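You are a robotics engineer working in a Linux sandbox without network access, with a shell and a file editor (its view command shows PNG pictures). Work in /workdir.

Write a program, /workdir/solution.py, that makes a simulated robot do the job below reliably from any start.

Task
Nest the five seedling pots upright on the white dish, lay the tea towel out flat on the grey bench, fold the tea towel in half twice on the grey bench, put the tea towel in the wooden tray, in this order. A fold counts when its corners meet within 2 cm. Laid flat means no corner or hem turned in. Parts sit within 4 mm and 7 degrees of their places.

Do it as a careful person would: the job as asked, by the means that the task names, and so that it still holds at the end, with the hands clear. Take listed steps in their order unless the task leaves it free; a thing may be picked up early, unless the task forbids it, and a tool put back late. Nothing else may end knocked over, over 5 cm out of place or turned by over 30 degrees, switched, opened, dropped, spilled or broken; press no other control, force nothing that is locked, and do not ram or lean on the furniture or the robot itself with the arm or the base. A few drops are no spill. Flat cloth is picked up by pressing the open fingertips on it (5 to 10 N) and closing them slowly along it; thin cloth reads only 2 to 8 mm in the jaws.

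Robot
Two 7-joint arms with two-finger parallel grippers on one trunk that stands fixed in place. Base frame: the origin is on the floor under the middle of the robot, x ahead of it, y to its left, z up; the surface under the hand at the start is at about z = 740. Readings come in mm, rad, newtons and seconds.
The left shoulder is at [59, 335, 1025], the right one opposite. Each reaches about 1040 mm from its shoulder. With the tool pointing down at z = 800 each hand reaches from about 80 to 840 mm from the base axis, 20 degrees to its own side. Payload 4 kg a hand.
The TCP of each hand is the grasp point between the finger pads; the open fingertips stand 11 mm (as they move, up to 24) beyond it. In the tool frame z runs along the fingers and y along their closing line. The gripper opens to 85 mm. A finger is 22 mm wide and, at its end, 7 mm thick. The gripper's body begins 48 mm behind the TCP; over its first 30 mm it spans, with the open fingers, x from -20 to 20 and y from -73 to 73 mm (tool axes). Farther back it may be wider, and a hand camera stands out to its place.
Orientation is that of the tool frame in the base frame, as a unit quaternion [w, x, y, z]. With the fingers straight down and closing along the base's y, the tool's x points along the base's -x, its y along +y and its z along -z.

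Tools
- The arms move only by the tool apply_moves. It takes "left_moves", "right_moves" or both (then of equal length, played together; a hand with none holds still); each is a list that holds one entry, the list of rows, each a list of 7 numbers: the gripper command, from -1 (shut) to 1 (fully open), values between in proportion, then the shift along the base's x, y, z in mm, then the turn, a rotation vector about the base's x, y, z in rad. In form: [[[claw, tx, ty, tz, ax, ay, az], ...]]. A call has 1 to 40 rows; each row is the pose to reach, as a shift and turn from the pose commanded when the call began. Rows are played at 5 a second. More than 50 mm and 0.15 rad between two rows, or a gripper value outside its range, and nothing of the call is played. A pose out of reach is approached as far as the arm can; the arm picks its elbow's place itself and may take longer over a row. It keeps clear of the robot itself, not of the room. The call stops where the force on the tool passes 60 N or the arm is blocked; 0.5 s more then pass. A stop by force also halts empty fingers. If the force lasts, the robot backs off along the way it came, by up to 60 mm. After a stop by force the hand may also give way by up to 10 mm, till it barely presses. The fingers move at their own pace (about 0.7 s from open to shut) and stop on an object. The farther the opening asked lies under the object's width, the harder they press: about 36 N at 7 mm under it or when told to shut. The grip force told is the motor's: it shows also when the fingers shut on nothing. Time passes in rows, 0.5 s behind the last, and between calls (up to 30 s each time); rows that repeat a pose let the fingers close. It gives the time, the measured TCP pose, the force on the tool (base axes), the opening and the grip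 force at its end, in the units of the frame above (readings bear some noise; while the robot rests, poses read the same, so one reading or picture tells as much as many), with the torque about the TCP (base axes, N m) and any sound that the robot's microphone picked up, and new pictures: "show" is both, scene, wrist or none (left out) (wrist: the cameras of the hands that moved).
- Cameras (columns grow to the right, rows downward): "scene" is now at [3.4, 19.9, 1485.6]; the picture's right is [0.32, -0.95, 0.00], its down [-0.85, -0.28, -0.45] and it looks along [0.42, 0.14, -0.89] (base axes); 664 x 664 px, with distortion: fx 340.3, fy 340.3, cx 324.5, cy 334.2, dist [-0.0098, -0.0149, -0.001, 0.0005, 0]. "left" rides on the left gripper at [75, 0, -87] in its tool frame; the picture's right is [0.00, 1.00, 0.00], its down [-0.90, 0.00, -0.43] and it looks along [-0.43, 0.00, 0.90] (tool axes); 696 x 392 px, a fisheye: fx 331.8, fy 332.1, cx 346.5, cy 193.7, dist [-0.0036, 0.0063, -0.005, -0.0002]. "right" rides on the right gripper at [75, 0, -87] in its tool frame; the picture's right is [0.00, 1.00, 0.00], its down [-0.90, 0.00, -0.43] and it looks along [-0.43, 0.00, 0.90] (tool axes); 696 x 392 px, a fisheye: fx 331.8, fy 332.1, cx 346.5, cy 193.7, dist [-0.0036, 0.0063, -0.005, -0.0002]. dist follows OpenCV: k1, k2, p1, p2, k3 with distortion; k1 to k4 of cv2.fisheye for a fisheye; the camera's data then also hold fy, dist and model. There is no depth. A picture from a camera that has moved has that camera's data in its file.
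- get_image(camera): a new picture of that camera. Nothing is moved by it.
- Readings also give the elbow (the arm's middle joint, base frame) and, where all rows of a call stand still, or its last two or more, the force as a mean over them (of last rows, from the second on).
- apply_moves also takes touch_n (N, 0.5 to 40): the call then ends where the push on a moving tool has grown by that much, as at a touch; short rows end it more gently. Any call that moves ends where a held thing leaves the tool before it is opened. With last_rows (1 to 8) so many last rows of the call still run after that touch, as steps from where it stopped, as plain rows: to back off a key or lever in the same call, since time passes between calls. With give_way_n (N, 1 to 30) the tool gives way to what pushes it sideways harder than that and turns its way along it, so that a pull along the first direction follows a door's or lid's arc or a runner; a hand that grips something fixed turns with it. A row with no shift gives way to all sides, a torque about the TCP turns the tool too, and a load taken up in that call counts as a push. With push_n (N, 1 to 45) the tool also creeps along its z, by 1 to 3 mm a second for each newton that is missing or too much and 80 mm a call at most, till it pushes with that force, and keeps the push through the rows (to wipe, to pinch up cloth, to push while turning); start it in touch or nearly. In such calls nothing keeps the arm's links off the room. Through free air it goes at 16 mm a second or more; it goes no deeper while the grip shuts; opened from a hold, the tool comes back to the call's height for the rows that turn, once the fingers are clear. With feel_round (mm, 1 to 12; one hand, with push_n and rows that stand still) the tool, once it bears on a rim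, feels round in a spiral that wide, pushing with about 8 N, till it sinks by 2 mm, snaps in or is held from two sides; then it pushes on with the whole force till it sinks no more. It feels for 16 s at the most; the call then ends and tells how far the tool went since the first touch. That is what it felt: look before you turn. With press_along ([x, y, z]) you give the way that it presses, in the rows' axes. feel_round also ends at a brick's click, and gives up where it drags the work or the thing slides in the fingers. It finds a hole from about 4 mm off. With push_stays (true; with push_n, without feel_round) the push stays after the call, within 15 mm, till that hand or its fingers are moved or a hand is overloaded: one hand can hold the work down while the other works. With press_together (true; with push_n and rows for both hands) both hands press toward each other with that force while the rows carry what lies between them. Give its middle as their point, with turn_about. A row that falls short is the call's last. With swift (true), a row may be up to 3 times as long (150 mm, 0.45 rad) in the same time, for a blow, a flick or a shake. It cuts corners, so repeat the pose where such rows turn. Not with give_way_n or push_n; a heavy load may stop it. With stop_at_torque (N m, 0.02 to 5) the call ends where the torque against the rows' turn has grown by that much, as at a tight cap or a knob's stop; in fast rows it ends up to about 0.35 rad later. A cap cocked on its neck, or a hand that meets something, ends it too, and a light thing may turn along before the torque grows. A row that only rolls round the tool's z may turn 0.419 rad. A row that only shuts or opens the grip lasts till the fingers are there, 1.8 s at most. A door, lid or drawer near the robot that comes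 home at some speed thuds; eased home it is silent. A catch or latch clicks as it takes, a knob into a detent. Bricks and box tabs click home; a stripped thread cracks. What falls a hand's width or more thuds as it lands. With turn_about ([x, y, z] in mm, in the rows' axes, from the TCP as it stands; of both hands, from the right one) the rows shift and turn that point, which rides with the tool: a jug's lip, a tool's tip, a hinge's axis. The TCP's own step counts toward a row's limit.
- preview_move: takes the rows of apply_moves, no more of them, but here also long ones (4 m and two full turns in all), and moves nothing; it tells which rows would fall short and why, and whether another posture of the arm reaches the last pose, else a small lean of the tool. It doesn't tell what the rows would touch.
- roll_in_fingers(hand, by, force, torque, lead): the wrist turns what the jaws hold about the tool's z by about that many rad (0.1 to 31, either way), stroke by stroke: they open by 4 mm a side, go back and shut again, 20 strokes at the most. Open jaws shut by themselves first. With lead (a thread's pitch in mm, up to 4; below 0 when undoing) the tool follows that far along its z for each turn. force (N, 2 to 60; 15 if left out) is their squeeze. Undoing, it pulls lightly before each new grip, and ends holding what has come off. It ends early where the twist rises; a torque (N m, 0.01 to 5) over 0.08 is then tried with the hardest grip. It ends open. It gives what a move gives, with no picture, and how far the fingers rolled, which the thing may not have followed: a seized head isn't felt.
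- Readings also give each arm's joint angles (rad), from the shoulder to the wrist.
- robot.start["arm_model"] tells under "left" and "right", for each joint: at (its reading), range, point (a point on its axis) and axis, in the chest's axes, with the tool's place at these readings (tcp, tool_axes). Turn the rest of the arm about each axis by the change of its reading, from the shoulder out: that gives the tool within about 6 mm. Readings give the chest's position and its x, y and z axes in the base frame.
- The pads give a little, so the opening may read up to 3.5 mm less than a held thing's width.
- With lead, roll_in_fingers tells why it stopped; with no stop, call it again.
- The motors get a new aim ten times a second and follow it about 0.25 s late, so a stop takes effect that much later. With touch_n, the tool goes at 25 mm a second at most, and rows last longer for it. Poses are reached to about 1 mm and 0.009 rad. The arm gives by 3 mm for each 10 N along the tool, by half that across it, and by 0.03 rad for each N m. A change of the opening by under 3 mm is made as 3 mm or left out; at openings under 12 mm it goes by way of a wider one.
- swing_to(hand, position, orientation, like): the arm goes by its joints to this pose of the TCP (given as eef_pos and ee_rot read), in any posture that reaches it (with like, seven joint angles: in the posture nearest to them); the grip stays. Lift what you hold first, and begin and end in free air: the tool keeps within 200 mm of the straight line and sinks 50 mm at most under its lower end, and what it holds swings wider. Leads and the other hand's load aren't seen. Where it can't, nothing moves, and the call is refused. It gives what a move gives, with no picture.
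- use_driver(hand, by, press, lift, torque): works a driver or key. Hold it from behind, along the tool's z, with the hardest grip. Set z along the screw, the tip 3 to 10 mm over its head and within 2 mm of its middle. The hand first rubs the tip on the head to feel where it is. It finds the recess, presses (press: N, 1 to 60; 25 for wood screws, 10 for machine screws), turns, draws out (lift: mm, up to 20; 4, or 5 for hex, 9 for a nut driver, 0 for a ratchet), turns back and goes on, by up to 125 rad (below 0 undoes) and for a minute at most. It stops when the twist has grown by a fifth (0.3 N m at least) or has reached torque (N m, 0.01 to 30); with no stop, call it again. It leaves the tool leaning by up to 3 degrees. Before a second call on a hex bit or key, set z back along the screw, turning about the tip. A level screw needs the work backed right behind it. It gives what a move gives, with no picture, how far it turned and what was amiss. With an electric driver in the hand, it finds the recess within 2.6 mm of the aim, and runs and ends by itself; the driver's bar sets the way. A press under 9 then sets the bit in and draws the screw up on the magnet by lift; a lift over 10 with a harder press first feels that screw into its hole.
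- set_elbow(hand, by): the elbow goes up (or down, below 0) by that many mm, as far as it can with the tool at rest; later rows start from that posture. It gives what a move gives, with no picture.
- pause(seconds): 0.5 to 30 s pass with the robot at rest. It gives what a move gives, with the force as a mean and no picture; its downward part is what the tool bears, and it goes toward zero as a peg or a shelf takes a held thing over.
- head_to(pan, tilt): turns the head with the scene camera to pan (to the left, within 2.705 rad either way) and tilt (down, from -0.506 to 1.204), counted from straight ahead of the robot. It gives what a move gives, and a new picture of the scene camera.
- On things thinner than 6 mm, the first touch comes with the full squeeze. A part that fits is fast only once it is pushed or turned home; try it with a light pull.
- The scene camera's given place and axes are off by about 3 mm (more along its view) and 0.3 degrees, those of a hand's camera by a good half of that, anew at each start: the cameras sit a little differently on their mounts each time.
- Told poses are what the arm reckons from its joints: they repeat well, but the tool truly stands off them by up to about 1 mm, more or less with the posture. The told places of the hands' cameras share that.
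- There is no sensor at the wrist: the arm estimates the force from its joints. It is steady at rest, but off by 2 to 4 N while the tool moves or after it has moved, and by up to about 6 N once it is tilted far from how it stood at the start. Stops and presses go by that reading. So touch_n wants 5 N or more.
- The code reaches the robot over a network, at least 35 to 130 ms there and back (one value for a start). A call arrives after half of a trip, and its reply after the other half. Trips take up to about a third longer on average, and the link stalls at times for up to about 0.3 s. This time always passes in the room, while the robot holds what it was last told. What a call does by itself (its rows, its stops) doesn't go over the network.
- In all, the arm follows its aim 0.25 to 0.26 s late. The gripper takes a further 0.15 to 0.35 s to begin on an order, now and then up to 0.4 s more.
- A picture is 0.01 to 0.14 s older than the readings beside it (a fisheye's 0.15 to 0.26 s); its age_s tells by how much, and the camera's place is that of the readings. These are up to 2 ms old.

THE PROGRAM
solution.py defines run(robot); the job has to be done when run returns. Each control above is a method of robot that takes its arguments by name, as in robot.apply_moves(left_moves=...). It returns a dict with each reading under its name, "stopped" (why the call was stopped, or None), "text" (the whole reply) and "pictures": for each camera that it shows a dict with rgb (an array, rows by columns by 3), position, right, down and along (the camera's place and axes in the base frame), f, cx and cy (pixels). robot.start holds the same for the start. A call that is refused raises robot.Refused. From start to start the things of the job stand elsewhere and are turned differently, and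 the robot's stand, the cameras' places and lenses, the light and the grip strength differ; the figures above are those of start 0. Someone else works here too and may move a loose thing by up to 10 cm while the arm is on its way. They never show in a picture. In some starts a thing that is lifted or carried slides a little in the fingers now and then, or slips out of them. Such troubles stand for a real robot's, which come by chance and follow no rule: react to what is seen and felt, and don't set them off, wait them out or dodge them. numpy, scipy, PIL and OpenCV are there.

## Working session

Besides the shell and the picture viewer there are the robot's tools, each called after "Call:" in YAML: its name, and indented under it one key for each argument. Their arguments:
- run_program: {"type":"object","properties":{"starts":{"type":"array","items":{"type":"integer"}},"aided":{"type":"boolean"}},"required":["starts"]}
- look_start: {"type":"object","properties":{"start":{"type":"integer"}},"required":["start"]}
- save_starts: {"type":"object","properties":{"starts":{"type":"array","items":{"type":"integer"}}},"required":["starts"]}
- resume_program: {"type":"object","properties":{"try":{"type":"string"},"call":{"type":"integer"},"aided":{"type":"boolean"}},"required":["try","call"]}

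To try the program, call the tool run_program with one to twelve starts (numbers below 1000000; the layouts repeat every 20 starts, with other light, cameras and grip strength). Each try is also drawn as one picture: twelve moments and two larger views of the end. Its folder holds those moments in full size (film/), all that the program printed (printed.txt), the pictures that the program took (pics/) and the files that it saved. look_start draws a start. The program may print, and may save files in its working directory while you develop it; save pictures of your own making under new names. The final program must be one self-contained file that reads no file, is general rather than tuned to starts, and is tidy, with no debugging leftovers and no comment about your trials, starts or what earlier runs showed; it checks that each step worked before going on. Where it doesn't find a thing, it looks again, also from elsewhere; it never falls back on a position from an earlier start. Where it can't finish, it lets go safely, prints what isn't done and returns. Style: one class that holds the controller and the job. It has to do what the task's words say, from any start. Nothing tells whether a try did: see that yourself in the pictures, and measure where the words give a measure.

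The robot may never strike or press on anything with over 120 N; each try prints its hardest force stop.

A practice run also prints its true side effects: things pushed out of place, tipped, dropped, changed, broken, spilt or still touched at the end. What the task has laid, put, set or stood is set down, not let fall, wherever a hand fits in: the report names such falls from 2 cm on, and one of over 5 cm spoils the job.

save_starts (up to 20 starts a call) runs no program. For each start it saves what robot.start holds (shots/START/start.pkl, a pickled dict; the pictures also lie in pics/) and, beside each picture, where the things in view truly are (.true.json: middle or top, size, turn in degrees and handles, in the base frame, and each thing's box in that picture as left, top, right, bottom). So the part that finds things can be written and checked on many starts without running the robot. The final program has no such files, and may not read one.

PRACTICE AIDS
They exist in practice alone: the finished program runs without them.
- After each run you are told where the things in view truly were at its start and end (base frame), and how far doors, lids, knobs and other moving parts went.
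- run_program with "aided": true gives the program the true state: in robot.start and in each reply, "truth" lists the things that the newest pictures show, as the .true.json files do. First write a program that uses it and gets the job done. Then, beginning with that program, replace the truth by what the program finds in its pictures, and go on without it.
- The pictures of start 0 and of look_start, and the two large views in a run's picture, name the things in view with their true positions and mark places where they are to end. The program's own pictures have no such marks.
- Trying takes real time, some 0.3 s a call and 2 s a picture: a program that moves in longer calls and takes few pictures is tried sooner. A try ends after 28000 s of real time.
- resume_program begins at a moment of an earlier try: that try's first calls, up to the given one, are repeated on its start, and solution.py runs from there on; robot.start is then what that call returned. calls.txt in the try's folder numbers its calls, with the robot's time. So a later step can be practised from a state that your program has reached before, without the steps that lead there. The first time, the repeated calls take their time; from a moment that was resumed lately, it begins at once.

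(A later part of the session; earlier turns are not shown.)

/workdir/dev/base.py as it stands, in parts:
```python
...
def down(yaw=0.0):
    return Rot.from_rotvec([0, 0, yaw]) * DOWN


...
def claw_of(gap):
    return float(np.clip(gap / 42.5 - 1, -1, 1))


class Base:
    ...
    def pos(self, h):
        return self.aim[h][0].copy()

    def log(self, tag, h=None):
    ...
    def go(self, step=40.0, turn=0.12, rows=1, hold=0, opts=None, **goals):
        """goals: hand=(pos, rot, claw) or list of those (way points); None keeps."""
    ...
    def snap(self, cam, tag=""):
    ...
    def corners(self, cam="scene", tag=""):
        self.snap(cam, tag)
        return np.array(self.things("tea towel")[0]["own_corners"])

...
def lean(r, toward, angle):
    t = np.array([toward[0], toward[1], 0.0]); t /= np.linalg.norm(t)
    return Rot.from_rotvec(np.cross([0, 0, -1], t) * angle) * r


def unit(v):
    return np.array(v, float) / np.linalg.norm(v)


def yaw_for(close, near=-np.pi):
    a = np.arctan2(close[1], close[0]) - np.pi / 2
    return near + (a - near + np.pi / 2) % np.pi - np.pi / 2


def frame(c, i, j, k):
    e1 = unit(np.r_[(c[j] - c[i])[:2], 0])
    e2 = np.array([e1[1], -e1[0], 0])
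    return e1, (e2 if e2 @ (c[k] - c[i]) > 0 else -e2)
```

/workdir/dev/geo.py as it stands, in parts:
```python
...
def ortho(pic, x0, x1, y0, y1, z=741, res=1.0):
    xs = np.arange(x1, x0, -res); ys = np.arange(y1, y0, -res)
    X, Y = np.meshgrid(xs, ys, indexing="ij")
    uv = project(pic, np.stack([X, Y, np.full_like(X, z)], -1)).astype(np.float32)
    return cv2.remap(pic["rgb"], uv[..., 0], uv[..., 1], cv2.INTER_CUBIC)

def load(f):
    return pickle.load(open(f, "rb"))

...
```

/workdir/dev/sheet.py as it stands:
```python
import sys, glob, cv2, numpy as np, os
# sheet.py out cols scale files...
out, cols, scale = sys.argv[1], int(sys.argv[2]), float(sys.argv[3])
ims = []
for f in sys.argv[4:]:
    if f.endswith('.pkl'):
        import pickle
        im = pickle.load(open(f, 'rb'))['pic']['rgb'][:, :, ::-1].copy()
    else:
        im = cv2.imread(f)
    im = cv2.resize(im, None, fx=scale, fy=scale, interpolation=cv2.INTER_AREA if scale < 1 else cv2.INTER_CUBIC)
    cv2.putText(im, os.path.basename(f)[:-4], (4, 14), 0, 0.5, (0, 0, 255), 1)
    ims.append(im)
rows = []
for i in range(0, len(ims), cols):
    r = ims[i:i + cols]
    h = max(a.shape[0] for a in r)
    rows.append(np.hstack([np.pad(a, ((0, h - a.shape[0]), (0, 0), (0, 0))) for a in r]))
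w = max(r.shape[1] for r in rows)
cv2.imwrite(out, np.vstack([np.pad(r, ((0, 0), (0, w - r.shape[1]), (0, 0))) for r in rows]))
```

Call:
resume_program:
  try: "008_start0"
  call: 41
  aided: true

```text
start 0: the program ran to its end; ended at 160 s after 43 calls; force stops 0; side effects: none; picture: runs/009_start0/film.png
truly, at the start (base frame, mm): white dish middle [507.0, 508.0, 746.0], turned -81.0 degrees; seedling pot middle [267.0, 610.0, 768.0], turned -66.0 degrees; seedling pot middle [284.0, 511.0, 768.0], turned -86.0 degrees; seedling pot middle [356.0, 599.0, 768.0], turned -85.0 degrees; seedling pot middle [401.0, 497.0, 768.0], turned -69.0 degrees; seedling pot middle [490.0, 595.0, 768.0], turned -90.0 degrees; tea towel middle [448.0, 157.0, 766.0], its own corners [[466.0, 305.0, 741.0], [388.0, 156.0, 743.0], [527.0, 67.0, 741.0], [435.0, 152.0, 816.0]], 20% lying open; grey bench top [580.0, 180.0, 740.0], turned 90.0 degrees; linen tray top [392.0, -193.0, 746.0], turned -81.0 degrees; wooden tray middle [392.0, -193.0, 755.0], turned -81.0 degrees
truly, at the end (base frame, mm): white dish middle [507.0, 508.0, 746.0], turned -81.0 degrees; seedling pot middle [267.0, 610.0, 768.0], turned -66.0 degrees; seedling pot middle [284.0, 511.0, 768.0], turned -86.0 degrees; seedling pot middle [356.0, 599.0, 768.0], turned -85.0 degrees; seedling pot middle [401.0, 497.0, 768.0], turned -69.0 degrees; seedling pot middle [490.0, 595.0, 768.0], turned -90.0 degrees; tea towel middle [425.0, 175.0, 749.0], its own corners [[345.0, 161.0, 742.0], [612.0, 339.0, 741.0], [641.0, 73.0, 741.0], [290.0, 43.0, 750.0]], 55% lying open; grey bench top [580.0, 180.0, 740.0], turned 90.0 degrees; linen tray top [392.0, -193.0, 746.0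], turned -81.0 degrees; yellow t-shirt middle [808.0, 74.0, 772.0], its own corners (two of the hem, then the upper outer ends) [[729.0, 70.0, 741.0], [801.0, 78.0, 741.0], [857.0, -24.0, 741.0], [753.0, 151.0, 741.0]], the middle of its top edge [892.0, 52.0, 745.0], 20% lying open
] [500. 310. 768.] 0.004898956760460897
[123.5s real 72] touch | l [498.0, 307.9, 760.3] F[-0.5, 1.0, 0.2] gap 60.0 gf 0.8 STOP stopped in row 3 (left hand): the force on the tool changed by as much as was asked; the commanded pose now lies on the row's line, as far along as the tool got
      >> stopped in row 3 (left hand): the force on the tool changed by as much as was asked; the commanded pose now lies on the row's line, as far along as the tool got
[124.5s real 74] press | l [498.2, 307.8, 759.8] F[-3.2, 1.8, 9.8] gap 60.9 gf 3.0
[133.2s real 98] close | l [501.1, 307.7, 765.2] F[-1.7, 0.4, 10.1] gap 5.5 gf 7.5
   towel pinched [[342.0, 158.0, 742.0], [590.0, 363.0, 741.0], [630.0, 44.0, 741.0], [288.0, 40.0, 752.0]] open 0.58 top 783.0 {}
[134.7s real 103] lift5 | l [498.2, 310.3, 769.9] F[-0.4, -0.3, -2.8] gap 2.3 gf 36.0
[135.4s real 105] lift | l [498.3, 310.7, 794.5] F[1.2, 0.6, -2.6] gap 2.3 gf 35.8
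[138.5s real 113] open | l [498.7, 310.0, 765.9] F[0.0, 1.1, -0.6] gap 60.3 gf 0.0
   towel after [[343.0, 162.0, 742.0], [593.0, 381.0, 741.0], [633.0, 47.0, 741.0], [289.0, 43.0, 752.0]] open 0.6 top 784.0 {}
trial [560, 220] [40, 20] 0
[144.0s real 126] touch | l [558.9, 220.2, 760.0] F[1.3, 1.2, -0.1] gap 60.3 gf 0.1 STOP stopped in row 4 (left hand): the force on the tool changed by as much as was asked; the commanded pose now lies on the row's line, as far along as the tool got
      >> stopped in row 4 (left hand): the force on the tool changed by as much as was asked; the commanded pose now lies on the row's line, as far along as the tool got
[145.6s real 130] press | l [559.1, 219.7, 759.7] F[-0.4, 0.0, 10.2] gap 60.0 gf 2.6
[148.0s real 139] close | l [561.1, 218.8, 765.1] F[0.8, -0.8, 8.6] gap 20.3 gf 2.8
[153.5s real 162] shut | l [560.6, 218.9, 765.3] F[0.8, -1.9, 9.0] gap 4.1 gf 10.3
   towel pinched [[344.0, 162.0, 742.0], [613.0, 337.0, 741.0], [644.0, 77.0, 741.0], [290.0, 43.0, 750.0]] open 0.55 top 784.0 {}
   fell short left [558.  221.4 768.9] [560. 220. 775.] 0.006324419135990584
[154.3s real 167] lift5 | l [558.0, 221.4, 768.9] F[-0.7, -0.1, -0.4] gap 2.9 gf 6.3
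   fell short left [558.1 221.5 794.3] [560. 220. 800.] 0.006324419135990584
[155.2s real 170] lift | l [558.1, 221.5, 794.3] F[0.1, 0.1, -2.6] gap 2.9 gf 6.4
[158.3s real 179] open | l [558.6, 221.1, 765.5] F[-0.4, 0.6, 0.1] gap 60.0 gf 0.1
   towel after [[345.0, 161.0, 742.0], [612.0, 339.0, 741.0], [641.0, 73.0, 741.0], [290.0, 43.0, 750.0]] open 0.55 top 784.0 {}
```

```bash
cd /workdir; A=runs/009_start0; grep -v towel $A/printed.txt | cut -c1-150;  python3 dev/sheet.py viz/a.png 2 0.8 $A/s0*
```

```text
[90.2s real 2] open | l [350.4, 549.7, 1000.4] F[0.7, 0.6, -1.1] gap 60.3 gf 0.0
[91.6s real 3] air jump | l [350.4, 549.7, 1000.4] F[0.6, 0.6, -1.1] gap 0.0 gf 23.9
[92.9s real 5] open | l [350.4, 549.7, 1000.4] F[0.6, 0.6, -1.1] gap 60.9 gf 0.1
[95.3s real 7] air steps | l [350.4, 549.7, 1000.4] F[0.7, 0.6, -1.2] gap 0.0 gf 29.0
[96.0s real 9] again | l [350.4, 549.7, 1000.4] F[0.6, 0.6, -1.1] gap 0.0 gf 28.8
[97.6s real 10] open | l [350.4, 549.7, 1000.4] F[0.7, 0.6, -1.2] gap 59.7 gf 0.0
[100.1s real 12] air steps moving | l [352.5, 549.6, 1000.2] F[-0.5, 1.3, -1.5] gap 0.0 gf 28.5
[101.7s real 13] open | l [352.5, 549.7, 1000.2] F[-0.4, 1.3, -1.4] gap 60.3 gf 0.0
trial [560, 300] [0] 0
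[108.9s real 23] touch | l [559.3, 300.6, 760.3] F[1.6, 1.6, 1.7] gap 60.3 gf 0.3 STOP stopped in row 5 (left hand): the force on the tool changed by 
      >> stopped in row 5 (left hand): the force on the tool changed by as much as was asked; the commanded pose now lies on the row's line, as far al
[109.8s real 27] press | l [559.7, 300.7, 759.9] F[-0.8, 1.7, 8.5] gap 60.9 gf 2.0
[113.6s real 41] close | l [561.5, 301.8, 765.3] F[-0.7, 1.6, 10.1] gap 2.9 gf 35.8
[115.1s real 48] lift5 | l [558.2, 297.8, 770.4] F[1.3, 0.4, -2.1] gap 2.9 gf 35.9
   fell short left [557.9 298.1 793.5] [560. 300. 800.] 0.006324455500108174
[116.6s real 52] lift | l [557.9, 298.1, 793.5] F[0.4, 0.1, -1.1] gap 2.9 gf 35.5
[119.3s real 63] open | l [559.5, 297.9, 765.3] F[0.4, 0.5, -0.5] gap 59.7 gf 0.0
   fell short left [557.6 297.8 844.2] [560. 300. 850.] 0.0034640161703095285
trial [500, 310] [45, 30, 15, 0, 0] 0.3
   fell short left [497.6 308.2 761.9] [500. 310. 768.] 0.004898956760460897
[123.5s real 72] touch | l [498.0, 307.9, 760.3] F[-0.5, 1.0, 0.2] gap 60.0 gf 0.8 STOP stopped in row 3 (left hand): the force on the tool changed by
      >> stopped in row 3 (left hand): the force on the tool changed by as much as was asked; the commanded pose now lies on the row's line, as far al
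[124.5s real 74] press | l [498.2, 307.8, 759.8] F[-3.2, 1.8, 9.8] gap 60.9 gf 3.0
[133.2s real 98] close | l [501.1, 307.7, 765.2] F[-1.7, 0.4, 10.1] gap 5.5 gf 7.5
[134.7s real 103] lift5 | l [498.2, 310.3, 769.9] F[-0.4, -0.3, -2.8] gap 2.3 gf 36.0
[135.4s real 105] lift | l [498.3, 310.7, 794.5] F[1.2, 0.6, -2.6] gap 2.3 gf 35.8
[138.5s real 113] open | l [498.7, 310.0, 765.9] F[0.0, 1.1, -0.6] gap 60.3 gf 0.0
trial [560, 220] [40, 20] 0
[144.0s real 126] touch | l [558.9, 220.2, 760.0] F[1.3, 1.2, -0.1] gap 60.3 gf 0.1 STOP stopped in row 4 (left hand): the force on the tool changed b
      >> stopped in row 4 (left hand): the force on the tool changed by as much as was asked; the commanded pose now lies on the row's line, as far al
[145.6s real 130] press | l [559.1, 219.7, 759.7] F[-0.4, 0.0, 10.2] gap 60.0 gf 2.6
[148.0s real 139] close | l [561.1, 218.8, 765.1] F[0.8, -0.8, 8.6] gap 20.3 gf 2.8
[153.5s real 162] shut | l [560.6, 218.9, 765.3] F[0.8, -1.9, 9.0] gap 4.1 gf 10.3
   fell short left [558.  221.4 768.9] [560. 220. 775.] 0.006324419135990584
[154.3s real 167] lift5 | l [558.0, 221.4, 768.9] F[-0.7, -0.1, -0.4] gap 2.9 gf 6.3
   fell short left [558.1 221.5 794.3] [560. 220. 800.] 0.006324419135990584
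[155.2s real 170] lift | l [558.1, 221.5, 794.3] F[0.1, 0.1, -2.6] gap 2.9 gf 6.4
[158.3s real 179] open | l [558.6, 221.1, 765.5] F[-0.4, 0.6, 0.1] gap 60.0 gf 0.1
```

View /workdir/viz/a.png

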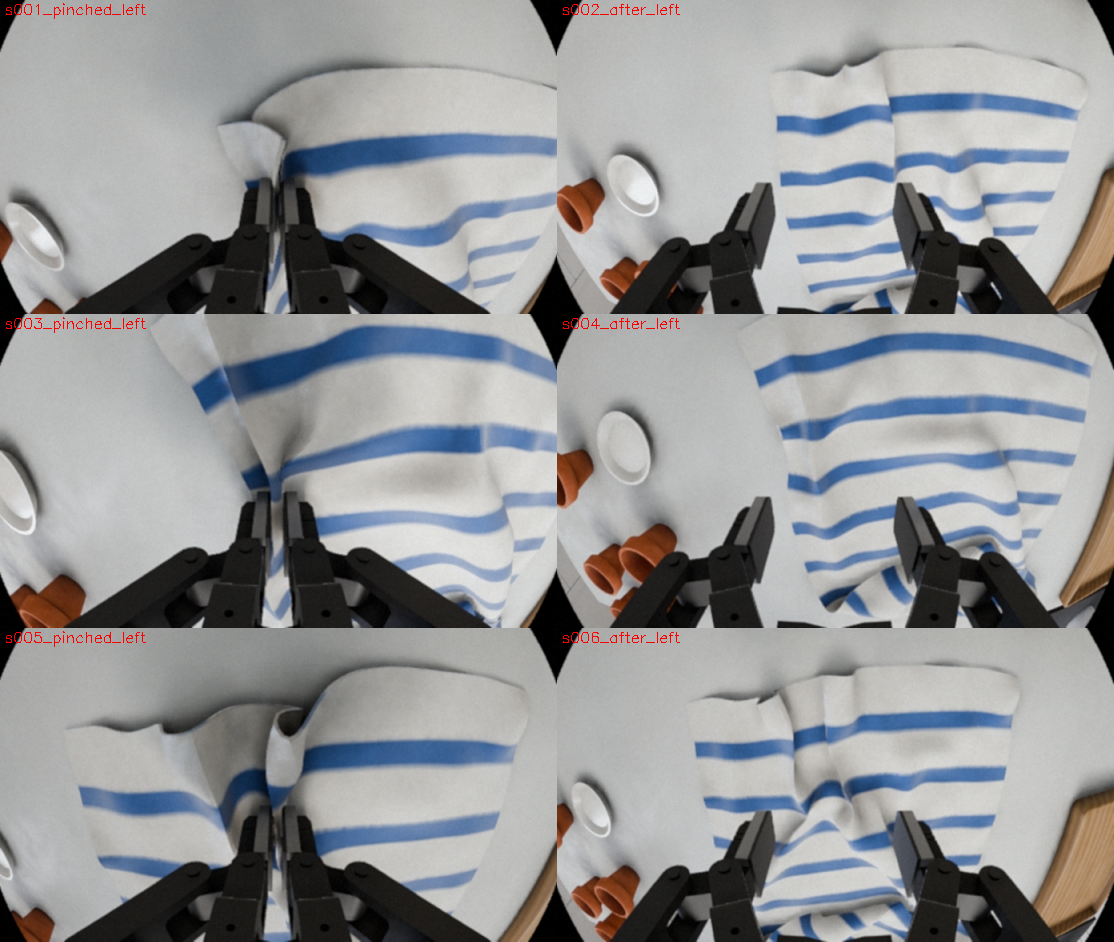

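```bash
cd /workdir/dev; cat > space.py <<'EOF'
import json, numpy as np, cv2
from geo import *
def rect(c, L, W, a):
    u=np.array([np.cos(a),np.sin(a)]); v=np.array([-u[1],u[0]])
    return np.array([c+s*L/2*u+t*W/2*v for s,t in((1,1),(1,-1),(-1,-1),(-1,1))])
for i in range(20):
    T={t['name']:t for t in json.load(open(f'../shots/{i}/pics/000_scene.true.json'))['things']}
    by=T['grey bench']['top'][1]
    free=np.zeros((1100,1600),np.uint8)
    free[185:975,int(by-605+600):int(by+605+600)]=1
    t=T['wooden tray']; P=rect(np.array(t['centre'][:2]),235,310,np.radians(t['yaw']))
    cv2.fillPoly(free,[np.int32(P[:,::-1]+[600,0])],0)
    d=T['white dish']['centre']; cv2.circle(free,(int(d[1]+600),int(d[0])),37,0,-1)
    cv2.ellipse(free,(int(74+by-180+600),815),(105,90),0,0,360,0,-1)
    D=cv2.distanceTransform(free,cv2.DIST_L2,5)-cv2.distanceTransform(1-free,cv2.DIST_L2,5)
    s=np.linspace(0,1,25)[:,None]
    out=[]
    for rng in (range(-40,41,2),range(50,131,2)):
        best=(-99,)
        for a in rng:
            R=rect(np.zeros(2),500,340,np.radians(a)); B=np.vstack([R[k]*(1-s)+R[(k+1)%4]*s for k in range(4)])
            X,Y=np.meshgrid(np.arange(350,560,4),np.arange(by-80,by+200,4))
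            m=D[np.int32(X[...,None]+B[:,0]),np.int32(Y[...,None]+B[:,1]+600)].min(-1)
            k=np.unravel_index(m.argmax(),m.shape)
            if m[k]>best[0]: best=(round(float(m[k])),int(X[k]),int(Y[k]),a)
        out.append(best)
    print(i,by,out)
a=load('../runs/008_start0/s010_free_right.pkl')['pic']
o=ortho(a,180,950,-60,420)
cv2.imwrite('../viz/a.png',o[:,:,::-1])
col=o[:,420-80].astype(float); bl=(col[:,2]-col[:,0])>30
e=np.flatnonzero(np.diff(bl.astype(int))); print(950-e)
EOF
python3 space.py
```

```text
0 180.0 [(54, 542, 376, -40), (88, 522, 376, 78)]
1 130.0 [(56, 542, 326, -40), (99, 470, 326, 88)]
2 180.0 [(56, 542, 376, -40), (104, 522, 376, 74)]
3 180.0 [(56, 542, 376, -40), (104, 514, 376, 76)]
4 180.0 [(56, 542, 376, -40), (104, 514, 372, 76)]
5 180.0 [(56, 542, 376, -40), (104, 514, 372, 76)]
6 180.0 [(56, 542, 376, -40), (103, 498, 376, 80)]
7 180.0 [(56, 542, 376, -40), (104, 514, 376, 76)]
8 280.0 [(60, 518, 476, 8), (101, 466, 476, 88)]
9 180.0 [(56, 542, 376, -40), (104, 514, 372, 76)]
10 180.0 [(56, 542, 376, -40), (98, 518, 376, 76)]
11 180.0 [(56, 542, 376, -40), (104, 514, 372, 76)]
12 180.0 [(56, 542, 376, -40), (99, 474, 376, 86)]
13 180.0 [(56, 542, 376, -40), (100, 470, 376, 88)]
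14 130.0 [(56, 542, 326, -40), (103, 506, 318, 78)]
15 180.0 [(56, 542, 376, -40), (103, 506, 376, 78)]
16 180.0 [(60, 518, 376, 8), (104, 514, 372, 76)]
17 180.0 [(56, 542, 376, -40), (104, 514, 372, 76)]
18 180.0 [(56, 542, 376, -40), (104, 514, 372, 76)]
19 180.0 [(56, 542, 376, -40), (103, 514, 376, 76)]
[586 573 537 523 489 474 440 425 392 379 366 338 299 285]
```

View /workdir/viz/a.png

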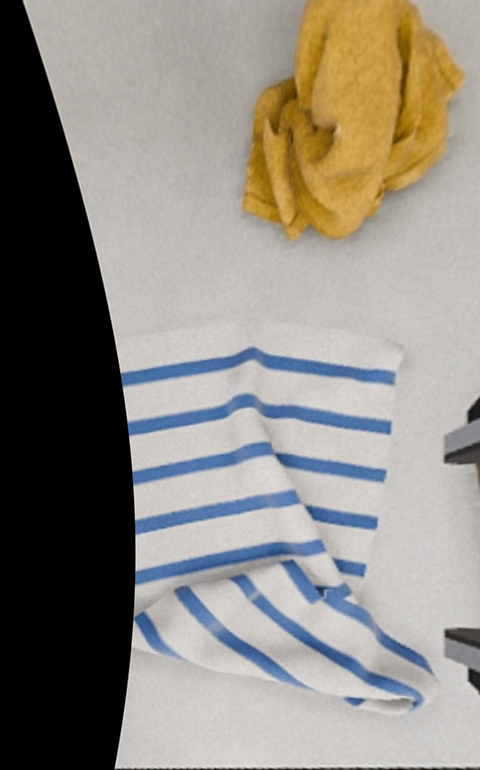

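```bash
cd /workdir/dev; python3 - <<'EOF'
s=open('space.py').read()
s=s.replace("B=np.vstack([R[k]*(1-s)+R[(k+1)%4]*s for k in range(4)])","B=np.vstack([Q[k]*(1-s)+Q[(k+1)%4]*s for Q in (R,R*.7,R*.4) for k in range(4)])").replace("500,340","485,340")
s=s[:s.index("a=load")]
open('space.py','w').write(s)
EOF
python3 space.py
cat > e8.py <<'EOF'

VARIANTS = {
    (501.5, 560.8): dict(q=40, un=True, f1=50, f2=60, p2=10),
    (483.9, 576.7): dict(q=40, un=False, f1=40, f2=85, p2=10),
    (324.1, 481.3): dict(q=30, un=True, f1=60, f2=85, p2=6),
    (440.7, 617.1): dict(q=60, un=True, f1=50, f2=60, p2=6),
    (398.1, 579.6): dict(q=30, un=False, f1=30, f2=60, p2=16),
    (427.7, 617.1): dict(q=50, un=True, f1=50, f2=85, p2=16),
    (384.3, 547.1): dict(q=50, un=False, f1=70, f2=45, p2=10),
    (461.5, 527.1): dict(q=40, un=True, f1=50, f2=72, p2=10),
}


def tipz(gap):
    return float(np.interp(gap, [0, 30, 45, 60, 85], [765.5, 765, 763.5, 760.3, 752]))


def pinch(b, spots, gap=60, push=9, z0=830):
    c = claw_of(gap)
    b.go(**{h: [([*xy[:2], z0], r, c), ([*xy[:2], tipz(gap) + 5],)] for h, (xy, r) in spots.items()}, turn=0.145)
    b.go(**{h: (None,) for h in spots}, rows=3, opts=dict(push_n=push))
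    b.log("press")
    b.go(**{h: (None, None, -1) for h in spots}, rows=1, opts=dict(push_n=push))
    b.log("pinch")


def both(b, way, **kw):
    return b.go(left=[w[0] for w in way], right=[w[1] for w in way], **kw)


def run(robot):
    V = VARIANTS[tuple(robot.start["left_eef_pos"][:2])]
    print(V)
    b = Base(robot)
    b.now = robot.head_to(pan=0.3, tilt=1.0)
    R, RL, RR = down(-np.pi + 0.01), down(-1.5 * np.pi + 0.02), down(-0.5 * np.pi)
    def held(*hs):
        ok = all(b.now[h + "_finger_gap"] > 0.6 for h in hs)
        if not ok: print("LOST", hs)
        return ok
    def survey(tag, x=450):
        b.go(left=[(b.pos("left") * [1, 1, 0] + [0, 0, 900],), ([330, 560, 1050], None, 1)], right=[(b.pos("right") * [1, 1, 0] + [0, 0, 900],), ([x, 60, 1090], lean(RR, [0, 1], 0.35), 1)], step=48, turn=0.145)
        return b.corners("right", tag)
    b.go(left=[([450, 400, 950], down(-1.5)), ([450, 290, 900], R)], right=[([400, -150, 1000], down(-1.5)), ([400, -150, 1000], R)], turn=0.145)
    pinch(b, {"left": ([448, 280], R)}, gap=55)
    b.go(left=[([448, 280, 850], R), ([380, 130, 1380], lean(R, [1, -0.6], 1.1))], step=40, hold=5)
    b.log("hang")
    b.go(left=[([380, 150, 1330],), ([380, 260, 1290],), ([380, 400, 1180], lean(R, [1, -0.6], 0.9))], step=25, hold=1)
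    for k in range(3):
        b.go(right=([380, 100, 900], R, 1))
        c = b.corners("right", "tip")
        d = unit((c[0] - c[2])[:2])
        pinch(b, {"right": (c[2][:2] + d * (38 + 12 * k), down(yaw_for(d)))}, gap=65, push=10)
        if held("right"): break
    b.go(right=([*b.pos("right")[:2], 830],), step=30)
    Rr = b.aim["right"][1]
    b.go(left=([450, 400, 1080], lean(R, [0, -1], 0.5)), right=([450, -100, 1080], lean(Rr, [0, 1], 0.5)), step=35, hold=3)
    b.log("diag")
    b.snap("scene", "diag")
    both(b, [(([x, 400, z],), ([x, -100, z],)) for x, z in [(490, 1060), (390, 990), (290, 890)]], step=30)
    b.go(right=[([300, 0, 820],), ([300, 0, 820], None, 0.2), ([300, 0, 820],), ([300, 0, 820],), ([300, 20, 900],), ([400, 200, 900], R)], step=30)
    c = b.corners("right", "peak")
    e1, e2 = frame(c, 3, 0, 2)
    for k in range(3):
        pinch(b, {"right": (c[3] + e1 * (16 + 5 * k) + e2 * 32, down(yaw_for(e2, -np.pi / 2)))}, gap=50 + 10 * k)
        if held("right"): break
    b.go(right=([*b.pos("right")[:2], 830],), step=30)
    def pair(x, z, a, w=135, rl=R): return (([x, 200 + w, z], lean(rl, [1, 0], a)), ([x, 200 - w, z], lean(RR, [1, 0], a)))
    both(b, [(([400, 400, 1000],), ([400, 150, 1000],)), pair(600, 1290, 0.9, 125)], step=40, hold=2)
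    both(b, [pair(600, 1290, 0.9, 175)], step=5, opts=dict(touch_n=5))
    b.log("stretched")
    w = (b.pos("left")[1] - b.pos("right")[1]) / 2 - 6
    b.snap("scene", "high")
    both(b, [pair(690, 1260, 1.0, w), pair(630, 1200, 0.9, w), pair(500, 1090, 0.6, w), pair(360, 940, 0.2, w), pair(290, 800, 0, w)], step=30)
    b.log("laid1")
    b.go(left=(None, None, 0.2), right=(None, None, 0.2))
    c = survey("lay1")
    def ends(c, i, j): return (i, j) if c[i][1] > c[j][1] else (j, i)
    il, ir = ends(c, 1, 2)
    spots = {}
    for h, i, j, near in (("left", il, ir, -4.6), ("right", ir, il, -np.pi / 2)):
        e1, e2 = frame(c, i, j, 0)
        spots[h] = (c[i] + e1 * 15 + e2 * (V["q"] / 2 + 8), down(yaw_for(e2, near)))
    pinch(b, spots, gap=V["q"])
    b.snap("right", "q"); b.snap("left", "q")
    if not held("left", "right"): return
    w = np.linalg.norm(spots["left"][0] - spots["right"][0]) / 2 - 2
    def pair2(x, z, a): return (([x, 200 + w, z], lean(RL, [1, -1], a)), ([x, 200 - w, z], lean(RR, [0.4, 1], a)))
    both(b, [((b.pos("left") + [0, 0, 40],), (b.pos("right") + [0, 0, 40],)), pair2(420, 1100, 0.3), pair2(330, 1270, 0.7)], step=40, hold=2)
    b.log("high2"); print(b.now["left_joint angles"], b.now["right_joint angles"])
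    b.snap("scene", "high2")
    both(b, [pair2(240, 1260, 0.7), pair2(240, 1225, 0.7), pair2(300, 1180, 0.6), pair2(430, 1060, 0.4), pair2(560, 900, 0.1), pair2(650, 790, 0), pair2(665, 770, 0)], step=28)
    b.log("laid2")
    b.snap("right", "laid2")
    if V["un"]:
        b.go(left=(None,), right=(None,), rows=3, opts=dict(push_n=5))
        b.go(left=(None, None, claw_of(V["q"])), right=(None, None, claw_of(V["q"])), opts=dict(push_n=5))
    else:
        b.go(left=(None, None, claw_of(V["q"])), right=(None, None, claw_of(V["q"])))
    b.log("released")
    c = survey("flat")
    il, ir = ends(c, 1, 2)
    ml, mr = (c[il] + c[{1: 0, 2: 3}[il]]) / 2, (c[ir] + c[{1: 0, 2: 3}[ir]]) / 2
    e1 = unit(ml - mr); e2 = np.array([e1[1], -e1[0], 0])
    pinch(b, {"left": (ml - e1 * 18, down(yaw_for(e2, -4.6))), "right": (mr + e1 * 18, down(yaw_for(e2, -np.pi / 2)))}, gap=V["f1"])
    b.snap("right", "f1")
    if not held("left", "right"): return
    w = np.linalg.norm(ml - mr) / 2 - 19
    def pair3(x, z): return (([x, 190 + w, z], RL), ([x, 190 - w, z], RR))
    both(b, [((b.pos("left") + [0, 0, 100],), (b.pos("right") + [0, 0, 100],)), pair3(450, 1030), pair3(600, 1020)], step=25, hold=3)
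    b.snap("scene", "f1hang")
    both(b, [pair3(590, 1000), pair3(530, 960), pair3(420, 860), pair3(340, 785), pair3(320, 772)], step=20)
    b.log("fold1")
    b.go(left=(None, None, claw_of(40)), right=(None, None, claw_of(40)))
    c = survey("fold1")
    print("FOLD1", np.linalg.norm(c[0] - c[1]), np.linalg.norm(c[2] - c[3]))
    il, ir = ends(c, 1, 2)
    m = c.mean(0); e1 = unit(np.r_[(c[il] - c[ir])[:2], 0]); e2 = np.array([e1[1], -e1[0], 0])
    pinch(b, {"left": (m - e2 * 215, down(yaw_for(e1, -np.pi))), "right": (m - e2 * 22, down(yaw_for(e1, -np.pi)))}, gap=V["f2"], push=V["p2"])
    b.snap("right", "f2"); b.snap("left", "f2")
    if not held("left", "right"): return
    def pair4(y, z, x=330): return (([x, y, z], R), ([x + 193, y, z], R))
    both(b, [((b.pos("left") + [0, 0, 80],), (b.pos("right") + [0, 0, 80],)), pair4(190, 945), pair4(270, 940)], step=20, hold=3)
    b.log("f2hang")
    b.snap("scene", "f2hang")
    both(b, [pair4(260, 920), pair4(220, 890), pair4(150, 820), pair4(110, 776)], step=18)
    b.go(left=(None, None, claw_of(40)), right=(None, None, claw_of(40)))
    c = survey("fold2")
    print("FOLD2", max(np.linalg.norm(p - q) for p in c for q in c))
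    b.log("end")
EOF
cat base.py e8.py > ../solution.py
```

```text
0 180.0 [(29, 490, 268, -14), (21, 470, 208, 92)]
1 130.0 [(27, 470, 186, -6), (1, 518, 266, 64)]
2 180.0 [(27, 470, 232, -6), (1, 494, 308, 50)]
3 180.0 [(28, 466, 252, -4), (9, 366, 200, 90)]
4 180.0 [(27, 470, 232, -6), (21, 498, 160, 70)]
5 180.0 [(28, 466, 248, -4), (32, 398, 176, 88)]
6 180.0 [(27, 466, 244, -4), (1, 498, 324, 56)]
7 180.0 [(28, 466, 248, -4), (17, 542, 180, 82)]
8 280.0 [(25, 454, 316, 0), (1, 522, 396, 68)]
9 180.0 [(27, 470, 232, -6), (31, 526, 152, 78)]
10 180.0 [(29, 482, 264, -10), (32, 430, 184, 92)]
11 180.0 [(27, 470, 232, -6), (1, 486, 312, 50)]
12 180.0 [(27, 470, 232, -6), (1, 518, 320, 64)]
13 180.0 [(27, 470, 232, -6), (1, 506, 308, 58)]
14 130.0 [(28, 466, 198, -4), (1, 514, 278, 64)]
15 180.0 [(28, 466, 252, -4), (1, 534, 336, 68)]
16 180.0 [(27, 454, 196, 0), (1, 486, 296, 50)]
17 180.0 [(28, 466, 248, -4), (1, 526, 328, 64)]
18 180.0 [(27, 454, 148, 0), (1, 530, 304, 68)]
19 180.0 [(27, 466, 244, -4), (19, 490, 168, 72)]
```

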